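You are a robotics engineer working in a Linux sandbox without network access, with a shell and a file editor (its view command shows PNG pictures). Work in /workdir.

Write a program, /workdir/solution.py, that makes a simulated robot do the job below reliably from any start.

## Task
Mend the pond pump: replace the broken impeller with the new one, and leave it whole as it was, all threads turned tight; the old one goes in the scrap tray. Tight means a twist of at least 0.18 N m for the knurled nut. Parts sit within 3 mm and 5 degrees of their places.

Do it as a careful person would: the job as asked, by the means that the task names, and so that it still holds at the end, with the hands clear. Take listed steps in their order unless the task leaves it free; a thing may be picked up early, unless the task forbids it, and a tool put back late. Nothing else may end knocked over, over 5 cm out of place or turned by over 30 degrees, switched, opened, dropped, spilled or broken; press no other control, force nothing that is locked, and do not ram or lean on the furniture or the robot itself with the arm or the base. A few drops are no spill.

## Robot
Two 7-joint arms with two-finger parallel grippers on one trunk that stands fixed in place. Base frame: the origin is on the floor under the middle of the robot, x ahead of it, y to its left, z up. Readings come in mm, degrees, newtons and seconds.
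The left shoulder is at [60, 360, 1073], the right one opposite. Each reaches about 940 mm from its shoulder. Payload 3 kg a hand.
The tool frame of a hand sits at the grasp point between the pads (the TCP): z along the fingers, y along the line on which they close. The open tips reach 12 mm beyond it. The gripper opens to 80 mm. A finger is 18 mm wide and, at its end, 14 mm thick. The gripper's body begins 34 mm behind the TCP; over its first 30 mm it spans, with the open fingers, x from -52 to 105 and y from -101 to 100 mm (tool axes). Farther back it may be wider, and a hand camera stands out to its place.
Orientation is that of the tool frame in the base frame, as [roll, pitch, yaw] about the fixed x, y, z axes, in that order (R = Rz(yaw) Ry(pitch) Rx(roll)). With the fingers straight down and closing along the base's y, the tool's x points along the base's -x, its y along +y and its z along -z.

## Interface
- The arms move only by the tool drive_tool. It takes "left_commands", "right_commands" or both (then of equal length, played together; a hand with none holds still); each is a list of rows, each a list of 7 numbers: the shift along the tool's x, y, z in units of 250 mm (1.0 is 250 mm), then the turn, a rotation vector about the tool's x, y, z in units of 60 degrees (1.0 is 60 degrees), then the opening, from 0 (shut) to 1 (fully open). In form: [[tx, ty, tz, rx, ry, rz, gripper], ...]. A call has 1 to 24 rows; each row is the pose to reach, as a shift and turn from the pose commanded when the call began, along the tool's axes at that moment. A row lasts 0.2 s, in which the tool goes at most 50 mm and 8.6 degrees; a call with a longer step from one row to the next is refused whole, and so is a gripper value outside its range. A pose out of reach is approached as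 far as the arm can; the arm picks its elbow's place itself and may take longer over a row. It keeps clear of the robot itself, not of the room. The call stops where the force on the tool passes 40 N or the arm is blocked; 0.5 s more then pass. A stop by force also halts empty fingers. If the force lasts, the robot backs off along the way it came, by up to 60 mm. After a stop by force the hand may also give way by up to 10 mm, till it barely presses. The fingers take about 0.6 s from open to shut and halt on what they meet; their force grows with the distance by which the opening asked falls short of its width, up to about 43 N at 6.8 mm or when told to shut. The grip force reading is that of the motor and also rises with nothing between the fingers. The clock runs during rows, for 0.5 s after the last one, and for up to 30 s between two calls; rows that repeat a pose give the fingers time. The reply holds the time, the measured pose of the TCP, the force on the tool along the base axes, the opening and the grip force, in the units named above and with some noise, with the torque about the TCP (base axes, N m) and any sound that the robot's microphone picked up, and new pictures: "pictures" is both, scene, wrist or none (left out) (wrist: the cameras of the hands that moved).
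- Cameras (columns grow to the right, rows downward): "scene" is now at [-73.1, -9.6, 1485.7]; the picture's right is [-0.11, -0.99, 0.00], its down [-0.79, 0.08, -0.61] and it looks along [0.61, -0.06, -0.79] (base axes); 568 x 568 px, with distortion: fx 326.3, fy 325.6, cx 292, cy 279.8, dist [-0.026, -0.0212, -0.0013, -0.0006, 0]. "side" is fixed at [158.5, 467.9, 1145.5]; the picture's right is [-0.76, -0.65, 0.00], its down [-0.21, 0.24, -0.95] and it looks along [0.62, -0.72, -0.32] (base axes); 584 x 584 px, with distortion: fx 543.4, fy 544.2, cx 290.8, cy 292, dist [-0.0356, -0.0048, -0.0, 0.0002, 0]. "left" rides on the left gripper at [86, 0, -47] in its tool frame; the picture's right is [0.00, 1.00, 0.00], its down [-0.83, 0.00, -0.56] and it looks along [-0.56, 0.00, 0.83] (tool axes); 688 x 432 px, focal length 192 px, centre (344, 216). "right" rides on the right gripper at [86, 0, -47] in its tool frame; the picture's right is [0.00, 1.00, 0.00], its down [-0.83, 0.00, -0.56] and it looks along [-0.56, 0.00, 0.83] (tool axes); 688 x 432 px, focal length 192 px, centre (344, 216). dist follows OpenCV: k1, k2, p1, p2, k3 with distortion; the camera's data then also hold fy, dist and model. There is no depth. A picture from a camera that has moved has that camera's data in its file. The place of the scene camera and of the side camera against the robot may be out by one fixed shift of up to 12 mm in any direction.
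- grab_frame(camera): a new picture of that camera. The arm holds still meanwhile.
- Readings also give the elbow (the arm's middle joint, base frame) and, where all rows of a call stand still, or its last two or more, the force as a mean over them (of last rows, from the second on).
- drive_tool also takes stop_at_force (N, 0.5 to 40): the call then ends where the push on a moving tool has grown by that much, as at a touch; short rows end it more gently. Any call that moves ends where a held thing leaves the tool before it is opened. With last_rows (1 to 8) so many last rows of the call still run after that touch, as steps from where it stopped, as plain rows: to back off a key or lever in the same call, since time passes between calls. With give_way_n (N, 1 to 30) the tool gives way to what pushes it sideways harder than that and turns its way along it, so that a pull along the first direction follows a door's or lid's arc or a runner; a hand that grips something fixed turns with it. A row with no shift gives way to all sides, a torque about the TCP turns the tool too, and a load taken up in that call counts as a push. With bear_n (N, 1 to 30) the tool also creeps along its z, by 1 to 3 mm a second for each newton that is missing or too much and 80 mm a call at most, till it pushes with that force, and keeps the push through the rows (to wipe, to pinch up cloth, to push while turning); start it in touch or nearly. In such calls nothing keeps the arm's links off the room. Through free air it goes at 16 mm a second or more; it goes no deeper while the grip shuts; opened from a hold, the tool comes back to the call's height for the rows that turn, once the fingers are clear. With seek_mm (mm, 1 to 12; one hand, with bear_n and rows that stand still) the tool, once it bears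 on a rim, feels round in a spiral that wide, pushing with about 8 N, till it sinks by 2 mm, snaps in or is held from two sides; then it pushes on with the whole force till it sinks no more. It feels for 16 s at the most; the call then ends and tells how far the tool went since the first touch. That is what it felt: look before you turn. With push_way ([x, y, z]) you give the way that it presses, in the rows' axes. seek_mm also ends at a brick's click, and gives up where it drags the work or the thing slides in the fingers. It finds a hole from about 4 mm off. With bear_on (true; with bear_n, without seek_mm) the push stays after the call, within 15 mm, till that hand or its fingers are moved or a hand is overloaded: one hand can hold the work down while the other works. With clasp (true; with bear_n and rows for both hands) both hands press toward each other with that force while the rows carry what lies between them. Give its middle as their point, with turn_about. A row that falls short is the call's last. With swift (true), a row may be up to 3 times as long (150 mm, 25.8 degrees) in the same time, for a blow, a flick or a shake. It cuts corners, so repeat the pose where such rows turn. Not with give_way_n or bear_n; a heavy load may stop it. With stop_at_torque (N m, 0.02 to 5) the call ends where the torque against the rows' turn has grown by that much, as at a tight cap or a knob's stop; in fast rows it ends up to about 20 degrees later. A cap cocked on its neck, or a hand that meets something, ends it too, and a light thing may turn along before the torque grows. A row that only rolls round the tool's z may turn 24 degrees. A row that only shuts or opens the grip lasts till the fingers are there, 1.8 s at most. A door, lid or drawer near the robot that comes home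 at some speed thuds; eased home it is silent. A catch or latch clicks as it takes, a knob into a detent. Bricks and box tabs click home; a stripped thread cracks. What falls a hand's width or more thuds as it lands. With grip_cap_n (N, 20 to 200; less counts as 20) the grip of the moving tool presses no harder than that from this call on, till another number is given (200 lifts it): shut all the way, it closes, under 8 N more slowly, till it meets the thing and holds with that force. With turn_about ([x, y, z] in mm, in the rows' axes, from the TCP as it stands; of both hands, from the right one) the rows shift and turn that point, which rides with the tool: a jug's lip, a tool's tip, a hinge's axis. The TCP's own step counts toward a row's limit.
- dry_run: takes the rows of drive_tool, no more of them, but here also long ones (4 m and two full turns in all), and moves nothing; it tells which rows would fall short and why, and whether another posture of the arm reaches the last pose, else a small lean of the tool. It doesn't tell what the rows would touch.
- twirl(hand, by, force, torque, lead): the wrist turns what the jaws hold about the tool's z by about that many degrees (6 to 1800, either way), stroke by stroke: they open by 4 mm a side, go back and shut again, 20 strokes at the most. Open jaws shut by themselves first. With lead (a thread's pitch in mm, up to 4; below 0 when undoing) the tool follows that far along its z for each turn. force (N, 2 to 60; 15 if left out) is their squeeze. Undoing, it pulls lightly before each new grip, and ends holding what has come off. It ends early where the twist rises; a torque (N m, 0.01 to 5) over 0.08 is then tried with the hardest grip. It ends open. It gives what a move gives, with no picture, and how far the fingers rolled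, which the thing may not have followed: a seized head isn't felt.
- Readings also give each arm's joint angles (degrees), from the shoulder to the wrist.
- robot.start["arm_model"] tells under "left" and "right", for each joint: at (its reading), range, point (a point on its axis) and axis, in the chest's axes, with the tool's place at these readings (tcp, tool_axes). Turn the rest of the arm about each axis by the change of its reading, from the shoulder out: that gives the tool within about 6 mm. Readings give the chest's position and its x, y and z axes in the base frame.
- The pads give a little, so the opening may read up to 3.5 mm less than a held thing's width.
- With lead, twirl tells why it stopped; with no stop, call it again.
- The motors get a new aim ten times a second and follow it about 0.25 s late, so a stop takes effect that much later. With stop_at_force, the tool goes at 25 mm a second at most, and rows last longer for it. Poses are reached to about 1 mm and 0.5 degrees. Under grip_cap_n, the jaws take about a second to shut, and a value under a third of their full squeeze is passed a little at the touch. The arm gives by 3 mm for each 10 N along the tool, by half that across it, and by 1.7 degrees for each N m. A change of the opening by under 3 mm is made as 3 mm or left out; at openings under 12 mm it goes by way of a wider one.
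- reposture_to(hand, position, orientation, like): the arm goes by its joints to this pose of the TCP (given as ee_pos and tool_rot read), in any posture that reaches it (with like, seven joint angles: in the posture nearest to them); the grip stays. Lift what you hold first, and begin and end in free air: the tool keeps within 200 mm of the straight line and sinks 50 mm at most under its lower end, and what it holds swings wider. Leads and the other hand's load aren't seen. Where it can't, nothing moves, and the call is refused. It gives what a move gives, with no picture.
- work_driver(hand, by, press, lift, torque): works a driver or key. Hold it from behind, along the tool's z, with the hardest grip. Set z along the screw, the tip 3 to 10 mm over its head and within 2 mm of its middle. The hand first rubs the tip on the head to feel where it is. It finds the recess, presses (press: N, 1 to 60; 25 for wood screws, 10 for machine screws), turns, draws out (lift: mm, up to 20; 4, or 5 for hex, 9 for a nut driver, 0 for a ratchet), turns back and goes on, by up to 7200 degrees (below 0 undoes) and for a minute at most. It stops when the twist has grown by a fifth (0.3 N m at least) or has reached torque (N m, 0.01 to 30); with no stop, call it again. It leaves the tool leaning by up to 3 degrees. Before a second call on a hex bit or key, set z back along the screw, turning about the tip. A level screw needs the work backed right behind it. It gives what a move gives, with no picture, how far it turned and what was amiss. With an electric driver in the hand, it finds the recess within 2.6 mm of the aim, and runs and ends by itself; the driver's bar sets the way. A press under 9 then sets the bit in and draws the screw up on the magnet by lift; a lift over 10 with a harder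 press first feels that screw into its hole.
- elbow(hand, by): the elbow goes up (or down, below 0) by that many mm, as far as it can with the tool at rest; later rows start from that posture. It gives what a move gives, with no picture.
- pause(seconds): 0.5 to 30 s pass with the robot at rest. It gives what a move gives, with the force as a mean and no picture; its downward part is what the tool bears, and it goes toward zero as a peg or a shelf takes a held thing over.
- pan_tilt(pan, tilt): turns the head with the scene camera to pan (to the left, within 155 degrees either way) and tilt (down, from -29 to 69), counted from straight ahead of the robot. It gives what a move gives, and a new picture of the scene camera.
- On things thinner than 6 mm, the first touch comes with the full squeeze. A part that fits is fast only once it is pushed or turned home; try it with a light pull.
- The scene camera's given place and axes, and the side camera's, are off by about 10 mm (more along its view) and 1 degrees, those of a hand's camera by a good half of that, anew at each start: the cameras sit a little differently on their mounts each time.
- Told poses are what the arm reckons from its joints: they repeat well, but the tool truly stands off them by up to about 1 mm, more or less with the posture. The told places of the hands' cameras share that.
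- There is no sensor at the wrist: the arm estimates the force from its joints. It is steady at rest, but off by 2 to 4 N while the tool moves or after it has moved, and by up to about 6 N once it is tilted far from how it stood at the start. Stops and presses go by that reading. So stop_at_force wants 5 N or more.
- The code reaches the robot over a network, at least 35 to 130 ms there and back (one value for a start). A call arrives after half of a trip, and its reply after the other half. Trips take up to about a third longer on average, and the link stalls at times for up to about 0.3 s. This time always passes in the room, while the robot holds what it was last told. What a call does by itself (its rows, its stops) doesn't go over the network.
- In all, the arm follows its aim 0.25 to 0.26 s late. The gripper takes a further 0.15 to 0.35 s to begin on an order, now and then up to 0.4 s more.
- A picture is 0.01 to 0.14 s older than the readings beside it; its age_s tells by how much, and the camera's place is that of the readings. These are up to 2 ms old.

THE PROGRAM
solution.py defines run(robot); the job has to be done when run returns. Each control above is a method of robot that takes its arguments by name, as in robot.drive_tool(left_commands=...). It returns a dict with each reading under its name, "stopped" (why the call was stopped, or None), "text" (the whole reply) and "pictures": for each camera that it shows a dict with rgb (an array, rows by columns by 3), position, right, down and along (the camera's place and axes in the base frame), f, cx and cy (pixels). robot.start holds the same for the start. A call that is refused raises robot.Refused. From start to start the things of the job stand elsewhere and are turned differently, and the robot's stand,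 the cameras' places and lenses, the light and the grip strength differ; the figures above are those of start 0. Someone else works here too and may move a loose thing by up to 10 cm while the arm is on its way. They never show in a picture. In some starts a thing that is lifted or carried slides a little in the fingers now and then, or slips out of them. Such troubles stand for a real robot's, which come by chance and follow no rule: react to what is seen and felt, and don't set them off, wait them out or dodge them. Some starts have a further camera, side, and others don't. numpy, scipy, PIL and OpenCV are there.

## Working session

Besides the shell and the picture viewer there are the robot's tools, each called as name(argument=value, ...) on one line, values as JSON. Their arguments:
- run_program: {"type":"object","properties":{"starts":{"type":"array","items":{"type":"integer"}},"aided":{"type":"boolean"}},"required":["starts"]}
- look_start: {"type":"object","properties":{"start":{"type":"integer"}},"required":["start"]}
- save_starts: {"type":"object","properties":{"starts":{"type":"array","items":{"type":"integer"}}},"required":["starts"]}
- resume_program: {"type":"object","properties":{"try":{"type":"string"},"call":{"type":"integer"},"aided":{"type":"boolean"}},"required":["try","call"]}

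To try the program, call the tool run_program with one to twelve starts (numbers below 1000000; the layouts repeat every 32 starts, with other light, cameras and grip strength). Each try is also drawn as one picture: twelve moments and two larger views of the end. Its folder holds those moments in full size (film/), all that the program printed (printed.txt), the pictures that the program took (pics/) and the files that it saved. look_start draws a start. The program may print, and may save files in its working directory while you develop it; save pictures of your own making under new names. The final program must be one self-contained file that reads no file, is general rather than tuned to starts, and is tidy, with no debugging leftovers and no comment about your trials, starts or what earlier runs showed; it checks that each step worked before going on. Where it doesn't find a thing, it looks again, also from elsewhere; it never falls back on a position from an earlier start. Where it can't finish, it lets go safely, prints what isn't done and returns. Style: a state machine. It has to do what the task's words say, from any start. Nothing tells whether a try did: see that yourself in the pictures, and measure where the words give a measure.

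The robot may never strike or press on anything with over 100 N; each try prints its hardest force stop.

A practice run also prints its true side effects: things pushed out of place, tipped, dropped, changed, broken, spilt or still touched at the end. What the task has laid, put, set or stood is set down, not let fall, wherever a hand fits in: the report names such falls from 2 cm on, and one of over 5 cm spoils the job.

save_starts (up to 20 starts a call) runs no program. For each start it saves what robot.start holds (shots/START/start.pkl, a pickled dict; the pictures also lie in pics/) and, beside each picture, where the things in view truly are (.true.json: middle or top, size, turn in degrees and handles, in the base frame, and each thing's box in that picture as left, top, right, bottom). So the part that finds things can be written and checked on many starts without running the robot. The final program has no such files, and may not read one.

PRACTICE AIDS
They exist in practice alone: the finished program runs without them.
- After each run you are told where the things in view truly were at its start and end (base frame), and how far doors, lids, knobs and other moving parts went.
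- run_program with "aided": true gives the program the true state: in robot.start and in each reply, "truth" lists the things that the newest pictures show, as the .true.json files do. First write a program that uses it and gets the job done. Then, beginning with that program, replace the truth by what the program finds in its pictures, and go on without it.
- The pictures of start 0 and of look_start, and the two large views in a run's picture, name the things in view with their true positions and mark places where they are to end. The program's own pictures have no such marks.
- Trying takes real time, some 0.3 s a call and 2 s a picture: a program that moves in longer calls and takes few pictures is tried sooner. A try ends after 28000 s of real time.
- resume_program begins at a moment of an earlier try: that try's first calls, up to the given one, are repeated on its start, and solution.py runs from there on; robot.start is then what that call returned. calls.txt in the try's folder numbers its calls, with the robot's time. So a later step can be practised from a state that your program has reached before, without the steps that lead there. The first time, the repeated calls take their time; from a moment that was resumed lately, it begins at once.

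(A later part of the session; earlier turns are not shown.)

```bash
cd /workdir && cat src/a_motion.py
```

```text
"""Mend the pond pump: open it, swap the impeller, and close it tight again.

Lengths are in mm, angles in degrees, forces in N, all in the robot's base frame.
"""
from dataclasses import dataclass, replace
from enum import Enum
from functools import partial
from itertools import product

import cv2
import numpy as np
from scipy import ndimage
from scipy.spatial.transform import Rotation

TABLE = 740.0            # height of the table top
DECK = TABLE + 70.0      # top face of the pump housing
CLUTTER = TABLE + 32.0   # top of what else lies on the table
STUD_CIRCLE = 51.0
STUD_TOP = TABLE + 87.0
THREAD = 6.1             # turns of a nut on its stud, of 1 mm each
FINGER_TIP = 12.0        # beyond the TCP
SOFT_GRIP, HARD_GRIP = 20, 200
ALL_ROUND = (-165, -45, 75)   # turns of the hand for looking at a thing from three sides
UP = np.array([0.0, 0.0, 1.0])


class Setback(Exception):
    """A step did not work; it is worth another try."""


# ---------------------------------------------------------------- geometry

def norm(v):
    return np.linalg.norm(v, axis=-1)


def cos_sin(angle):
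    return np.cos(np.radians(angle)), np.sin(np.radians(angle))


def heading(angle):
    return np.stack(cos_sin(angle), -1)


def bearing(v):
    return np.degrees(np.arctan2(v[..., 1], v[..., 0]))


def wrap(angle, period=360.0):
    return (angle + period / 2) % period - period / 2


def joined(vectors, *numbers):
    """Vectors with numbers added at their ends; both may be arrays of such."""
    columns = np.moveaxis(np.asarray(vectors, float), -1, 0)
    return np.stack(np.broadcast_arrays(*columns, *numbers), -1)


def axis_of(stance):
    """A stance is x, y, z, a bearing, and the tilt of an upright axis toward that bearing.

    For a part, the point is the middle of its underside. For a hand it is the TCP, the
    axis runs up along the fingers, and the bearing, its yaw, points away from its camera.
    """
    cos, sin = cos_sin(stance[..., 4])
    return joined(heading(stance[..., 3]) * sin[..., None], cos)


def tool_axes(pose):
    return Rotation.from_euler('ZY', pose[..., 3:5] + (0, 180), degrees=True)


def raised(pose, by):
    return pose + (0, 0, by, 0, 0)


def drawn_back(pose, by):
    return pose + by * joined(axis_of(pose), 0, 0)


def tip_depth(lean):
    cos, sin = cos_sin(lean)
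    return FINGER_TIP * cos + 9 * abs(sin)


def line(start, goal, step=40.0):
    """The rows from one pose to another, within the drive's limits."""
    way = goal - start
    only_spins = norm(way[:2]) < 1e-6 and abs(way[2]) < 1 and start[4] == goal[4] == 0
    rows = np.ceil(max(norm(way[:3]) / step, norm(way[3:]) / (24 if only_spins else 8)) - 1e-6)
    return list(np.linspace(start, goal, int(rows) + 1)[1:])


# ---------------------------------------------------------------- moving

class Arm:
    """Drives one arm by poses in the base frame."""

    REACH = 698.0   # from shoulder to wrist, nearly stretched

    def __init__(self, robot, side):
        self.robot, self.side, self.reply = robot, side, robot.start
        self.sign = 1 if side == 'left' else -1
        self.shoulder = np.array([60.0, 360.0 * self.sign, 1073.0])
        self.ready, self.resting = self.ahead(570, 20, TABLE + 250), self.ahead(320, 3, TABLE + 320)
        self.opening = 80.0
        self.mount = None        # the hand camera's offset from its told place
        self.aim = np.zeros(5)   # the pose last commanded
        self.take_stock()

    def reading(self, name):
        return np.array(self.reply[f'{self.side}_{name}'], float)

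    @property
    def axes(self):
        return Rotation.from_euler('xyz', self.reading('tool_rot'), degrees=True)

    @property
    def pose(self):
        place = self.reading('ee_pos')
        yaw, lean, _ = (self.axes * tool_axes(np.zeros(5))).as_euler('ZYX', degrees=True)
        return joined(place, self.unwound(place[:2], yaw), lean)

    @property
    def gap(self):
        return float(self.reading('finger_gap'))

    @property
    def push(self):
        return self.reading('contact_force')[2]

    @property
    def twist(self):
        return self.reading('wrist_torque')[2]

    @property
    def contorted(self):
        return abs(self.reading('joint angles')[[0, 2, 4]]).max() > 105

    def heard(self, sound):
        return any(text.startswith('heard') and sound in text for text in self.reply['text'].splitlines())

    def ahead(self, distance, inward, z, lean=0.0):
        """A pose in the plane of the arm, which is turned inward by some angle."""
        yaw = -inward * self.sign
        return joined(self.shoulder[:2] + distance * heading(yaw), z, yaw, lean)

    def outward(self, xy):
        return bearing(xy - self.shoulder[:2])

    def yaw_range(self, xy):
        middle = self.outward(xy) - 45 * self.sign
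        return middle - 144, middle + 144

    def unwound(self, xy, yaw):
        """The same yaw, as near to the middle of the wrist's range as full turns bring it."""
        middle = np.mean(self.yaw_range(xy))
        return middle + wrap(yaw - middle)

    def slack(self, pose):
        """How much farther the arm could stretch at a pose."""
        axis = axis_of(pose)
        way = pose[..., :3] + 207 * axis - self.shoulder
        return self.REACH - np.hypot((way * axis).sum(-1), norm(np.cross(way, axis)) - 88)

    def reaches(self, pose):
        """Whether the arm is long enough for a pose, and its wrist bends back far enough."""
        way = pose[..., :2] - self.shoulder[:2]
        lean_back = -pose[..., 4] * cos_sin(pose[..., 3] - bearing(way))[0]
        return (self.slack(pose) >= 0) & (lean_back <= 0.08 * norm(way) - 12)

    def drawn_in(self, pose, slack=-5.0):
        """A pose, shifted toward the shoulder if that is needed to leave the arm some slack."""
        for _ in range(3):
            lack = np.minimum(self.slack(pose) - slack, 0)
            pose = pose + lack[..., None] * joined(heading(self.outward(pose[..., :2])), 0, 0, 0)
        return pose

    def nearest_to(self, xy, z):
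        """The place next to xy that the upright hand gets to, well clear of the other arm."""
        xy = np.array([max(xy[0], 450), self.sign * max(self.sign * xy[1], -300)])
        return self.drawn_in(joined(xy, z, 0, 0), 0)[:2]

    def call(self, control, **arguments):
        self.reply = getattr(self.robot, control)(**arguments)
        return self.reply['stopped'] or ('out of reach' if 'out of reach' in self.reply['text'] else None)

    def take_stock(self):
        """Go on from the measured pose, as the robot does after a stop."""
        self.aim, self.aim_axes = self.pose, self.axes

    def play(self, path, picture=False, **options):
        """Go through poses, one a row. Returns why the arm stopped early, if it did."""
        if (self.aim_axes.inv() * tool_axes(self.aim)).magnitude() > 1e-4:
            path = [self.aim] + path
        while path:
            back, rows = self.aim_axes.inv(), []
            for pose in path[:24]:
                spin = self.aim[3] - pose[3]
                if pose[4] == self.aim[4] == 0:
                    turn = spin * UP
                elif abs(spin) < 150:
                    turn = (back * tool_axes(pose)).as_rotvec(degrees=True)
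                else:
                    break
                shift = back.apply(pose[:3] - self.aim[:3])
                rows.append(np.r_[shift / 250, turn / 60, self.opening / 80].tolist())
            goal, path = path[len(rows) - 1], path[len(rows):]
            if picture and not path:
                options['pictures'] = 'wrist'
            stopped = self.call('drive_tool', **{f'{self.side}_commands': rows}, **options)
            if not stopped:
                self.aim, self.aim_axes = goal.copy(), tool_axes(goal)
                continue
            if "row's line" in self.reply['text'] and np.allclose(np.delete(goal - self.aim, 2), 0):
                self.aim = raised(self.aim, self.pose[2] - self.aim[2])
            else:
                self.take_stock()
            return stopped
        return None

    def go(self, goal, step=40.0, wait=0, **options):
        """Go straight to a pose, by at most `step` a row, and stay there for `wait` rows."""
        return self.play(line(self.aim, goal, step) + [goal] * wait, **options)

    def rise(self, by, **options):
        return self.go(raised(self.aim, by), **options)

    def creep(self, goal):
        """Go slowly to a pose, stopping at a touch that a second try feels too."""
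        return self.go(goal, step=5, stop_at_force=10) and self.go(goal, step=5, stop_at_force=10)

    def jaws(self, opening, squeeze=HARD_GRIP):
        self.opening = opening
        self.play([self.aim], grip_cap_n=squeeze)

    def feel_down(self, z, slack):
        """Sink gently to a touch, expected within `slack` of z. Returns how far over z it came."""
        for _ in range(3):
            before = self.pose[2]
            stopped = self.rise(z - slack - 4 - self.aim[2], step=2, stop_at_force=7)
            if not stopped or self.pose[2] < z + slack or self.pose[2] > before - 0.7 or 'left the' in stopped:
                break
        return self.pose[2] - z

    def reckon(self):
        """In free air and at rest: draw the reckoned aim toward the measured pose."""
        error = self.pose - self.aim
        self.aim = self.aim + error * (1, 1, 1, 1, 0) * (1.0 if norm(error) > 2.5 else 0.3)
        self.aim_axes = tool_axes(self.aim)

    def unwind(self, pose):
        """Go to a pose high in the air by the joints, into the plain posture with the elbow on top."""
        like = [float(-self.sign * self.outward(pose[:2])), 10.0, 0.0, 110.0, 0.0, 55.0, 0.0]
        try:
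            stopped = self.call('reposture_to', hand=self.side, position=pose[:3].tolist(), like=like,
                                orientation=tool_axes(pose).as_euler('xyz', degrees=True).tolist())
            self.take_stock()
        except self.robot.Refused:
            stopped = self.go(pose)
        if stopped:
            raise Setback(f'the {self.side} arm is blocked')
```

```bash
cd /workdir && cat src/b_vision.py
```

```text
# ---------------------------------------------------------------- seeing

SCATTER = np.random.default_rng(0).normal(size=(120, 5))
TUMBLE = np.random.default_rng(0).uniform(size=(6000, 5))


def blur(image, sigma):
    return cv2.GaussianBlur(image, (0, 0), sigma)


def sample(image, pixels):
    """An image's values at pixels of any array shape; zero outside it."""
    flat = pixels.reshape(-1, 2).astype(np.float32)
    block = np.resize(flat, (len(flat) // 1024 + 1, 1024, 2))
    values = cv2.remap(image, block, None, cv2.INTER_LINEAR)
    return values.reshape(block.size // 2, -1)[:len(flat)].reshape(pixels.shape[:-1] + image.shape[2:])


class View:
    """A hand camera's picture, with the camera's place, its edges and its colours."""

    FINGER_TIPS = np.array([0.0, 31.0, 92.0])   # in the camera's told axes

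    def __init__(self, picture, mount=None):
        self.focal = picture['f']
        self.centre = np.array([picture['cx'], picture['cy']]) - 0.5
        self.told_place = np.array(picture['position'], float)
        axes = np.stack([picture['right'], picture['down'], picture['along']], 1)
        self.told_axes = Rotation.from_matrix(axes)
        self.remount(np.zeros(6) if mount is None else mount)

        rgb = blur(np.asarray(picture['rgb'], np.float32), 0.8)
        low, high = np.percentile(rgb.min(2), (75, 92))
        self.rgb = rgb / rgb[(rgb.min(2) >= low) & (rgb.min(2) <= high)].mean(0)
        shades = np.sqrt(self.rgb + 0.15)
        crisp = 1.3 * shades - 0.9 * blur(shades, 3)   # soft shadows are no edges
        self.down, self.right = np.gradient(crisp, axis=(0, 1))
        xx, yy, xy = [(a * b).mean(2) for a, b in
                      ((self.right, self.right), (self.down, self.down), (self.right, self.down))]
        self.grain = 2.5 * np.sqrt(np.percentile(xx + yy, 35))
        self.busy = np.sqrt(blur(xx + yy, 1.5))
        strength = self.busy ** 2 + self.grain ** 2
        # edges by their doubled angle, whichever side is the darker, and by their signed slope
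        self.edges = np.dstack([(xx - yy) / strength, 2 * xy / strength,
                                self.right.mean(2) / np.sqrt(strength), self.down.mean(2) / np.sqrt(strength)])
        self.soft_edges = blur(self.edges, 1.3)

    def remount(self, mount):
        """Allow for the camera's shift and turn on its mount."""
        self.place = self.told_place + self.told_axes.apply(mount[:3])
        self.axes = (self.told_axes * Rotation.from_rotvec(mount[3:], degrees=True)).as_matrix()
        self.last_row = self.pixel(self.told_place + self.told_axes.apply(self.FINGER_TIPS))[1]

    def pixel(self, points):
        local = (points - self.place) @ self.axes
        return local[..., :2] / np.maximum(local[..., 2:], 1.0) * self.focal + self.centre

    def ground(self, pixels, z):
        """Where the rays through pixels meet the level z."""
        ray = joined((pixels - self.centre) / self.focal, 1.0) @ self.axes.T
        return self.place[:2] + ray[..., :2] * (z - self.place[2]) / np.minimum(ray[..., 2:], -1e-3)

    def tinted(self, tint):
        """Mask of the pixels that have a named look."""
        red, green, blue = colours = np.moveaxis(blur(self.rgb, 1.0) + 0.04, 2, 0)
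        darkest, brightest = colours.min(0), colours.max(0)
        return {'green': (green > 1.25 * red) & (green > 1.15 * blue),
                'blue': (blue > 1.7 * red) & (blue > 1.45 * green),
                'red': (red > 1.9 * green) & (red > 1.9 * blue),
                'brown': (red > 1.25 * blue) & (red < 2.1 * green) & (red > green) & (blue < 0.55),
                'bare': (self.busy < 0.03) & (darkest > 0.4) & (brightest < 1.4 * darkest),
                'dark': (np.maximum(red, green) < 0.4),
                'grey': (blur(red - 1.6 * blue, 3) < 0) & (blur(blue, 3) > 0.14),
                'glinting': (ndimage.maximum_filter(self.busy, 9) > 0.025) & (blur(blue, 3) > 0.14)}[tint]


@dataclass(frozen=True)
class Ring:
    """A circular edge of a figure."""
    radius: float
    height: float
    samples: int
    darker: int = 0    # 1 for a hole, which is darker inside than outside
    skip: float = 0.0  # the angle to either side of its near point where it is unclear


class Figure:
    """How a round thing looks, and the means to find it in pictures.

    Its stance is x, y, z of the middle of its underside, the bearing that
    its axis tilts toward, and that tilt.
    """

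    def __init__(self, tint, anchor, drums, rings, rests=(0,), ribs=0, colour=None):
        self.tint, self.anchor = tint, anchor   # its look at this height on its axis
        self.colour = colour or tint            # its look there from a side where it mirrors nothing
        self.drums = drums                      # radius, bottom, top, samples on each flank
        self.rests = rests                      # tilts at which it can lie on a level top
        points = []                             # radius, bearing, height, darker inside, flank
        for ring in rings:
            angles = np.linspace(ring.skip, 360 - ring.skip, 2 * ring.samples + 1)[1::2]
            points += [(ring.radius, angle, ring.height, ring.darker, 0) for angle in angles]
        for radius, bottom, top, samples in drums:
            for height in np.linspace(bottom, top, samples + 2)[1:-1]:
                points += [(radius, 0, height, 0, flank) for flank in (-1, 1)]
        for flank in np.linspace(-0.6, 0.6, ribs):   # the last drum may be ribbed
            points.append((drums[-1][0], 0, np.mean(drums[-1][1:3]), 0, flank))
        self.radius, self.angle, self.height, self.darker, self.flank = np.array(points, float).T
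        self.rib = self.flank % 1 != 0

    def middle(self, stance):
        return stance[..., :3] + self.anchor * axis_of(stance)

    def about(self, middle, turn, tilt):
        """Its stance with its middle at a point."""
        return drawn_back(joined(middle, turn, tilt), -self.anchor)

    def rest_height(self, tilt):
        cos, sin = cos_sin(tilt)
        return np.max([radius * abs(sin) - z * cos for radius, *ends, _ in self.drums for z in ends], 0)

    def outline(self, view, stance):
        """Pixels on its edges, their outward normals, and which of them are in sight."""
        foot, axis = stance[..., None, :3], axis_of(stance)[..., None, :]
        eye_up = ((view.place - foot) * axis).sum(-1)
        front = view.place - foot - eye_up[..., None] * axis
        eye_out = norm(front) + 1e-6
        front = front / eye_out[..., None]
        side = np.cross(axis, front)
        angle = np.radians(self.angle) + self.flank * np.arccos(np.minimum(self.radius / eye_out, 1))
        cos, sin = np.cos(angle), np.sin(angle)
        outward = cos[..., None] * front + sin[..., None] * side
        points = foot + self.radius[:, None] * outward + self.height[:, None] * axis
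        pixels = view.pixel(points)
        along = view.pixel(points + np.where(self.flank[:, None], axis, np.cross(axis, outward))) - pixels
        normals = along[..., ::-1] * (1, -1) / (norm(along)[..., None] + 1e-9)
        normals *= np.sign(((view.pixel(points + outward) - pixels) * normals).sum(-1, keepdims=True))

        seen = (pixels > 2).all(-1) & (pixels < (2 * view.centre[0] - 2, view.last_row)).all(-1)
        seen &= (self.flank == 0) | (eye_out > self.radius + 1.3 * abs(eye_up) * self.rib)
        seen &= (self.darker == 0) | (abs(eye_up - self.height) > 0.5 * eye_out)
        x, y = self.radius * cos, self.radius * sin
        nearest = (self.radius ** 2 - x * eye_out) / ((eye_out - x) ** 2 + y ** 2 + 1e-9)
        for radius, bottom, top, _ in self.drums:
            ends = [np.clip((z - self.height) / (eye_up - self.height + 1e-6), 0, 1)
                    for z in (bottom + 0.01, top - 0.01)]
            share = np.clip(nearest, np.minimum(*ends), np.maximum(*ends))
            passes = np.hypot(x + share * (eye_out - x), y - share * y)
            seen &= (ends[0] == ends[1]) | (passes > radius - 1e-4)
        return pixels, normals, seen

    def score(self, view, stance, soft=False, share=0.45):
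        """How well the picture's edges follow at least a share of its outline: 1 at best, 0 by chance."""
        pixels, normals, seen = self.outline(view, stance)
        edges = sample(view.soft_edges if soft else view.edges, pixels)
        x, y = np.moveaxis(normals, -1, 0)
        either = edges[..., 0] * (x * x - y * y) + edges[..., 1] * 2 * x * y
        signed = edges[..., 2] * x + edges[..., 3] * y
        votes = np.where(self.darker, self.darker * signed, either).clip(-1, 1)
        return (votes * seen).sum(-1) / np.maximum(seen.sum(-1), share * np.sum(~self.rib))

    def match(self, view, stance, span):
        """The picture's edge points near its outline, with their normals scaled by trust."""
        pixels, normals, seen = self.outline(view, stance)
        steps = np.arange(-span, span + 0.1, 0.25)
        trail = pixels[:, None] + normals[:, None] * steps[:, None]
        slope = (sample(view.right, trail) * normals[:, None, :1]
                 + sample(view.down, trail) * normals[:, None, 1:])
        slope = np.where(self.darker[:, None], self.darker[:, None] * slope.mean(2), norm(slope) / 3 ** 0.5)
        slope = ndimage.gaussian_filter1d(slope, 2, axis=1, mode='nearest')
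        peaks = slope[:, 1:-1] * (slope[:, 1:-1] > np.maximum(slope[:, :-2], slope[:, 2:]))
        best = (peaks * np.exp(-(steps[1:-1] / span) ** 2)).argmax(1)
        rows = np.arange(len(pixels))
        trust = (seen & ~self.rib) * np.clip(peaks[rows, best] / (2 * view.grain), 0, 1)
        return trail[rows, best + 1], normals * trust[:, None]

    def misfits(self, views, stance, matches):
        return np.concatenate([((self.outline(view, stance)[0] - found) * normals).sum(-1)
                               for view, (found, normals) in zip(views, matches)])

    def refine(self, views, stance, leeway):
        """Fit a stance to the edges in views; `leeway` tells how far each of its numbers may be off."""
        leeway, change = np.array(leeway, float), np.zeros(5)
        for spread, soft in ((0.6, True), (0.35, True), (0.2, False), (0.12, False)):
            trials = change + spread * SCATTER * (leeway > 0)
            scores = sum(self.score(view, stance + trials * leeway, soft) for view in views)
            change = trials[np.argsort(scores)[-3:]].mean(0)
        for span in (2.0, 1.75):
            matches = [self.match(view, stance + change * leeway, span) for view in views]
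            change = solve(lambda c: self.misfits(views, stance + c * leeway, matches), change)
        return stance + change * leeway

    def find(self, view, near, within, floors, tilts=(0,), odds=None, leeway=(3, 3, 0, 15, 0)):
        """Stances on any of some levels that fit the picture, each with its score, the best first.

        `odds` tells, for places of its middle and of an eye, how likely it is to be seen there.
        """
        pixels = 2.0 * np.argwhere(view.tinted(self.tint)[:int(view.last_row):2, ::2])[:, ::-1]
        stances, scores, found = [], [], []
        for floor, tilt in product(floors, tilts):
            z = floor + self.rest_height(tilt) + self.anchor * cos_sin(tilt)[0]
            middles = joined(view.ground(pixels, z), z)
            middles = middles[norm(middles[:, :2] - near) < within]
            weights = odds(middles, view.place) if odds else np.ones(len(middles))
            batches = np.array_split(np.flatnonzero(weights), len(middles) // 1000 + 1)
            for turn, batch in product(range(0, 360, 20 if tilt % 180 else 360), batches):
                stances.append(self.about(middles[batch], turn, tilt))
                scores.append(self.score(view, stances[-1], soft=True) * weights[batch] ** 2)
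        stances, scores = np.concatenate(stances), np.concatenate(scores)
        while len(found) < 6 and scores.max(initial=0) > 0.15:
            stance = stances[scores.argmax()]
            alike = norm(stances[:, :3] - stance[:3]) + 15 * norm(axis_of(stances) - axis_of(stance)) < 9
            scores[alike | (scores < 0.5 * scores.max())] = 0
            scores[norm(self.middle(stances) - self.middle(stance)) < 20] *= 0.92   # give other places their turn
            stance = self.refine([view], stance, leeway)
            found.append((float(self.score(view, stance)), stance))
        return best_first(found)

    def find_roughly(self, view, near, within, z):
        """Like find, for a camera whose place on its mount is not known yet."""
        return self.find(view, near, within, z + np.arange(-32, 33, 8), leeway=(4, 4, 4, 0, 0))

    def hunt(self, views, near, within, floors, odds):
        """Like find, but in several views, also between the levels, and lying or leaning in any way."""
        def fit_best(trials, weight):
            stance = trials[sum(self.score(view, trials, soft=True) for view in views).argmax()]
            stance = self.refine(views, stance, (2, 2, 2, 8, 8 if stance[4] % 180 else 0))
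            scores = sorted(self.score(view, stance) for view in views)
            coloured = any(sample(masks[view], view.pixel(self.middle(stance))) for view in views)
            if not coloured or stance[2] - self.rest_height(stance[4]) < TABLE - 3:
                weight *= 0.7
            inside = self.middle(stance) - 6 * UP
            return weight * odds(inside, inside) * np.mean(scores + scores[1:]), stance   # the worst view counts half

        masks = {view: view.tinted(self.colour).astype(np.float32) for view in views}
        found, middles = [], []
        for view in views:
            for _, stance in self.find(view, near, within, floors, self.rests, odds):
                ray = self.middle(stance) - view.place
                rises = np.arange(TABLE, DECK + 45, 1.5) + self.rest_height(stance[4]) - stance[2]
                found.append(fit_best(stance + rises[:, None] * joined(ray / ray[2], 0, 0), 1))
        for _, stance in best_first(found):
            if all(norm(self.middle(stance) - other) > 5 for other in middles):
                middles.append(self.middle(stance))
        for middle in middles[:3]:
            turns, tilts = (TUMBLE[:, 3:] * (360, self.rests[-1])).T
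            found.append(fit_best(self.about(middle + 9 * (TUMBLE[:, :3] - 0.5), turns, tilts), 0.95))
        return best_first(found)


def best_first(found):
    return sorted((entry for entry in found if entry[0] > 0), key=lambda entry: -entry[0])


def solve(misfits, guess, rounds=2):
    """Robust least squares for numbers scaled so that their likely size is 1."""
    unit = np.eye(len(guess))
    for _ in range(rounds):
        base = misfits(guess)
        slopes = np.stack([misfits(guess + 0.01 * step) - base for step in unit], 1) / 0.01
        change = 0 * guess
        for _ in range(8):
            rest = base + slopes @ change
            scale = max(0.7, 1.5 * abs(rest).sum() / (np.count_nonzero(rest) + 1))
            weighted = slopes.T / (1 + (rest / scale) ** 2)
            change = -np.linalg.solve(weighted @ slopes + 0.5 * unit, weighted @ base + 0.5 * guess)
        guess = guess + change
    return guess


def find_turn(views, middle, features):
    """The bearing of three features (figure, height) on the stud circle, and their mean score."""
    turns = np.arange(0, 360, 0.2)
    scores = np.mean([figure.score(view, joined(middle + STUD_CIRCLE * heading(turns + 120 * k), z, 0, 0))
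                      for view in views for k, (figure, z) in enumerate(features)], 0)
    scores = ndimage.gaussian_filter1d(scores, 2.5, mode='wrap')
    return turns[scores.argmax()], scores.max()


def find_mount(figure, sightings, stance, doubt):
    """A camera's shift and turn on its mount, from views of one upright thing and its stance in each.

    The thing truly has the given stance, give or take `doubt` sideways.
    """
    views, stances = zip(*sightings)
    start = np.r_[np.zeros(6), stance]
    leeway, change = np.array([5, 5, 8, 0.6, 0.6, 0.6, doubt, doubt, 0, 0, 0]), np.zeros(11)

    def misfits(change):
        numbers = start + change * leeway
        for view in views:
            view.remount(numbers[:6])
        return figure.misfits(views, numbers[6:], matches)

    for _ in range(3):
        matches = [figure.match(view, seen, 2.5) for view, seen in zip(views, stances)]
        change = solve(misfits, change, rounds=5)
        misfits(change)
        stances = [(start + change * leeway)[6:]] * len(views)
    if np.mean([figure.score(view, stances[0]) for view in views]) < 0.5:
        raise Setback('the views of the pump do not agree')
    return (change * leeway)[:6], stances[0]


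class TableMap:
    """Where the table top is, and where it is bare."""

    CELL = 4.0
    GRID = np.stack(np.meshgrid(np.arange(250, 1100, CELL), np.arange(-900, 1000, CELL)), -1)

    def __init__(self, view, pump):
        patches, _ = ndimage.label(self.from_above(view, 'bare', TABLE))
        nearby = patches[(norm(self.GRID - pump) < 220) & (patches > 0)]
        if len(nearby) < 1500:
            raise Setback('the table is not to be seen')
        bare = (patches == np.bincount(nearby).argmax()).astype(np.uint8)
        top = cv2.fillConvexPoly(np.zeros_like(bare), cv2.convexHull(cv2.findNonZero(bare)), 1)
        self.room = self.CELL * ndimage.distance_transform_edt(bare)
        self.inland = self.CELL * (ndimage.distance_transform_edt(top) - ndimage.distance_transform_edt(1 - top))

    def add(self, view):
        """Take in the wide bare patches that a further view shows close by."""
        close = norm(self.GRID - view.place[:2]) < 1.5 * (view.place[2] - TABLE)
        patches, _ = ndimage.label(self.from_above(view, 'bare', TABLE) & close & (self.inland > 0))
        wide = (patches > 0) & (np.bincount(patches.ravel())[patches] > 1000)
        self.room = self.CELL * ndimage.distance_transform_edt(wide | (self.room > 0))

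    def from_above(self, view, tint, z):
        mask = view.tinted(tint)[:int(view.last_row)].astype(np.float32)
        return sample(mask, view.pixel(joined(self.GRID, z))) > 0.5

    def at(self, layer, xy):
        return sample(layer, (xy - self.GRID[0, 0]) / self.CELL)

    def ashore(self, xy):
        """The place next to xy that is away from the table's edges, where walls may be."""
        places = self.GRID[self.inland > 50]
        return xy if self.at(self.inland, xy) > 50 else places[norm(places - xy).argmin()]

    def find_tray(self, view):
        """The middle of the red tray, or None."""
        red = ndimage.binary_closing(self.from_above(view, 'red', TABLE + 18) & (self.inland > 10), iterations=2)
        outlines, _ = cv2.findContours(red.astype(np.uint8), cv2.RETR_EXTERNAL, cv2.CHAIN_APPROX_NONE)
        for outline in sorted(outlines, key=cv2.contourArea, reverse=True):
            middle, sides, _ = cv2.minAreaRect(outline)
            inside = cv2.fillConvexPoly(np.zeros(red.shape, np.uint8), cv2.convexHull(outline), 1)
            if 90 < min(sides) * self.CELL and max(sides) * self.CELL < 210 and red[inside > 0].mean() > 0.5:
                return self.GRID[0, 0] + self.CELL * np.array(middle)
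        return None


# ---------------------------------------------------------------- the parts

CAGE_ASKEW = 156   # its tilt when it lies on its knob and the edge of its top
CAGE_LOOK = Figure('green', 55, [(68.7, 0, 50.5, 4), (15.8, 50.5, 74, 3)],
                   [Ring(68.7, 50.5, 70, skip=60), Ring(15.6, 74, 16), Ring(68.5, 0, 54), Ring(65.3, 0, 6)],
                   rests=(0, 15, 35, 90, CAGE_ASKEW, 180))
COVER_LOOK = Figure('dark', 32, [(63.7, 0, 5.7, 0), (15, 5.7, 32, 3)],
                    [Ring(63.7, 5.7, 60), Ring(15, 32, 16), Ring(10.6, 32, 30, darker=1)], rests=(0, 15, 35))
HOUSING_LOOK = Figure('dark', 70, [(64.1, 0, 69.7, 0)],
                      [Ring(64.1, 69.7, 60), Ring(32.5, 70.4, 50), Ring(28.5, 70.4, 20)])
NUT_LOOK = Figure('glinting', 12, [(7, 0, 7, 2), (12.5, 7, 16.6, 4)],
                  [Ring(12.5, 16.6, 28), Ring(12.5, 7, 16), Ring(7, 0, 12), Ring(7, 7, 12),
                   Ring(3, 17, 16, darker=1), Ring(3, 0, 12, darker=1)],
                  rests=(0, 47, 90, 180), ribs=12, colour='grey')
NEW_LOOK, OLD_LOOK = (Figure(tint, 55, [(10, 0, 35, 8), (23, 35, 37, 0), (7, 37, 67, 8)],
                             [Ring(10, 0, 16), Ring(23, 37, 36), Ring(7, 67, 16)], rests=(0, 70, 125))
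                      for tint in ('blue', 'brown'))
STUD_LOOK = Figure('glinting', 8, [(3, 0, 10.4, 6)], [Ring(2.5, 11, 12), Ring(3.5, 0, 12)])
HOLE_LOOK = Figure('dark', 0, [], [Ring(3.7, 0, 16, darker=1)])


@dataclass(frozen=True)
class Shape:
    """Measures for handling a round part; heights count from its underside."""
    radius: float
    height: float
    grip: float      # height of the TCP in a grip from above
    hold: float      # height of the point to take it by when it lies over
    width: float     # finger gap in a grip
    opening: float   # finger gap for coming and going
    seat: float      # where its underside lies in the whole pump
    lead_in: float   # how far over its seat it first can touch
    tipping: tuple   # the tilts beyond which it falls on its side, and on its head
    span: float = 0  # finger gap that takes it in however it lies, if there is one
    aside: float = 0  # distance of the grip from its axis

    def trouble(self, tilt):
        """The cost of letting it go at a tilt."""
        return 4 * tilt + 300 * np.searchsorted(self.tipping, tilt)


CAGE = Shape(70, 75, 71, 68, 31, 56, TABLE + 62, 42, (55, 115))
CAGE_RIM = replace(CAGE, hold=4, width=2, opening=30, aside=67)   # for taking it when it lies on its head
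COVER = Shape(64, 32, 24, 24, 29, 44, DECK, 21, (40,))
NUT = Shape(13, 17, 18, 12, 25, 33, DECK + 6, 11, (25, 108), 37)
IMPELLER = Shape(23, 68, 64, 62, 13, 34, TABLE + 22, 48, (9,), 80)


@dataclass(eq=False)
class Part:
    """What is known of one part."""
    name: str
    shape: Shape
    figure: Figure
    where: str = 'pump'        # pump, table, hand, tray or lost
    stance: np.ndarray = None
    spot: np.ndarray = None    # the place on the table that is kept free for it

    def __post_init__(self):
        self.stance = np.array([0, 0, self.shape.seat, 0, 0], float)

    def moved_to(self, stance):
        """Take on a measured stance; a nearly plumb axis counts as plumb."""
        axis = axis_of(stance)
        tilt = np.degrees(np.arccos(axis[2]))
        plumb = 180.0 * round(tilt / 180)
        self.stance = joined(stance[:3], bearing(axis), tilt if abs(tilt - plumb) > 6 else plumb)

    @property
    def handle(self):
        return CAGE_RIM if self.shape is CAGE and self.stance[4] > CAGE.tipping[1] else self.shape

    @property
    def xy(self):
        return self.figure.middle(self.stance)[:2]

    @property
    def floor(self):
        return self.stance[2] - self.figure.rest_height(self.stance[4])

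    def bulk(self, stance):
        """Upright cylinders (x, y, radius, top) that enclose it at a stance."""
        cos, sin = np.abs(cos_sin(stance[4]))
        for radius, bottom, top, _ in self.figure.drums:
            x, y, z = stance[:3] + (bottom + top) / 2 * axis_of(stance)
            half = (top - bottom) / 2
            yield x, y, np.hypot(radius, half * sin) + 1, z + half * cos + radius * sin + 1
```

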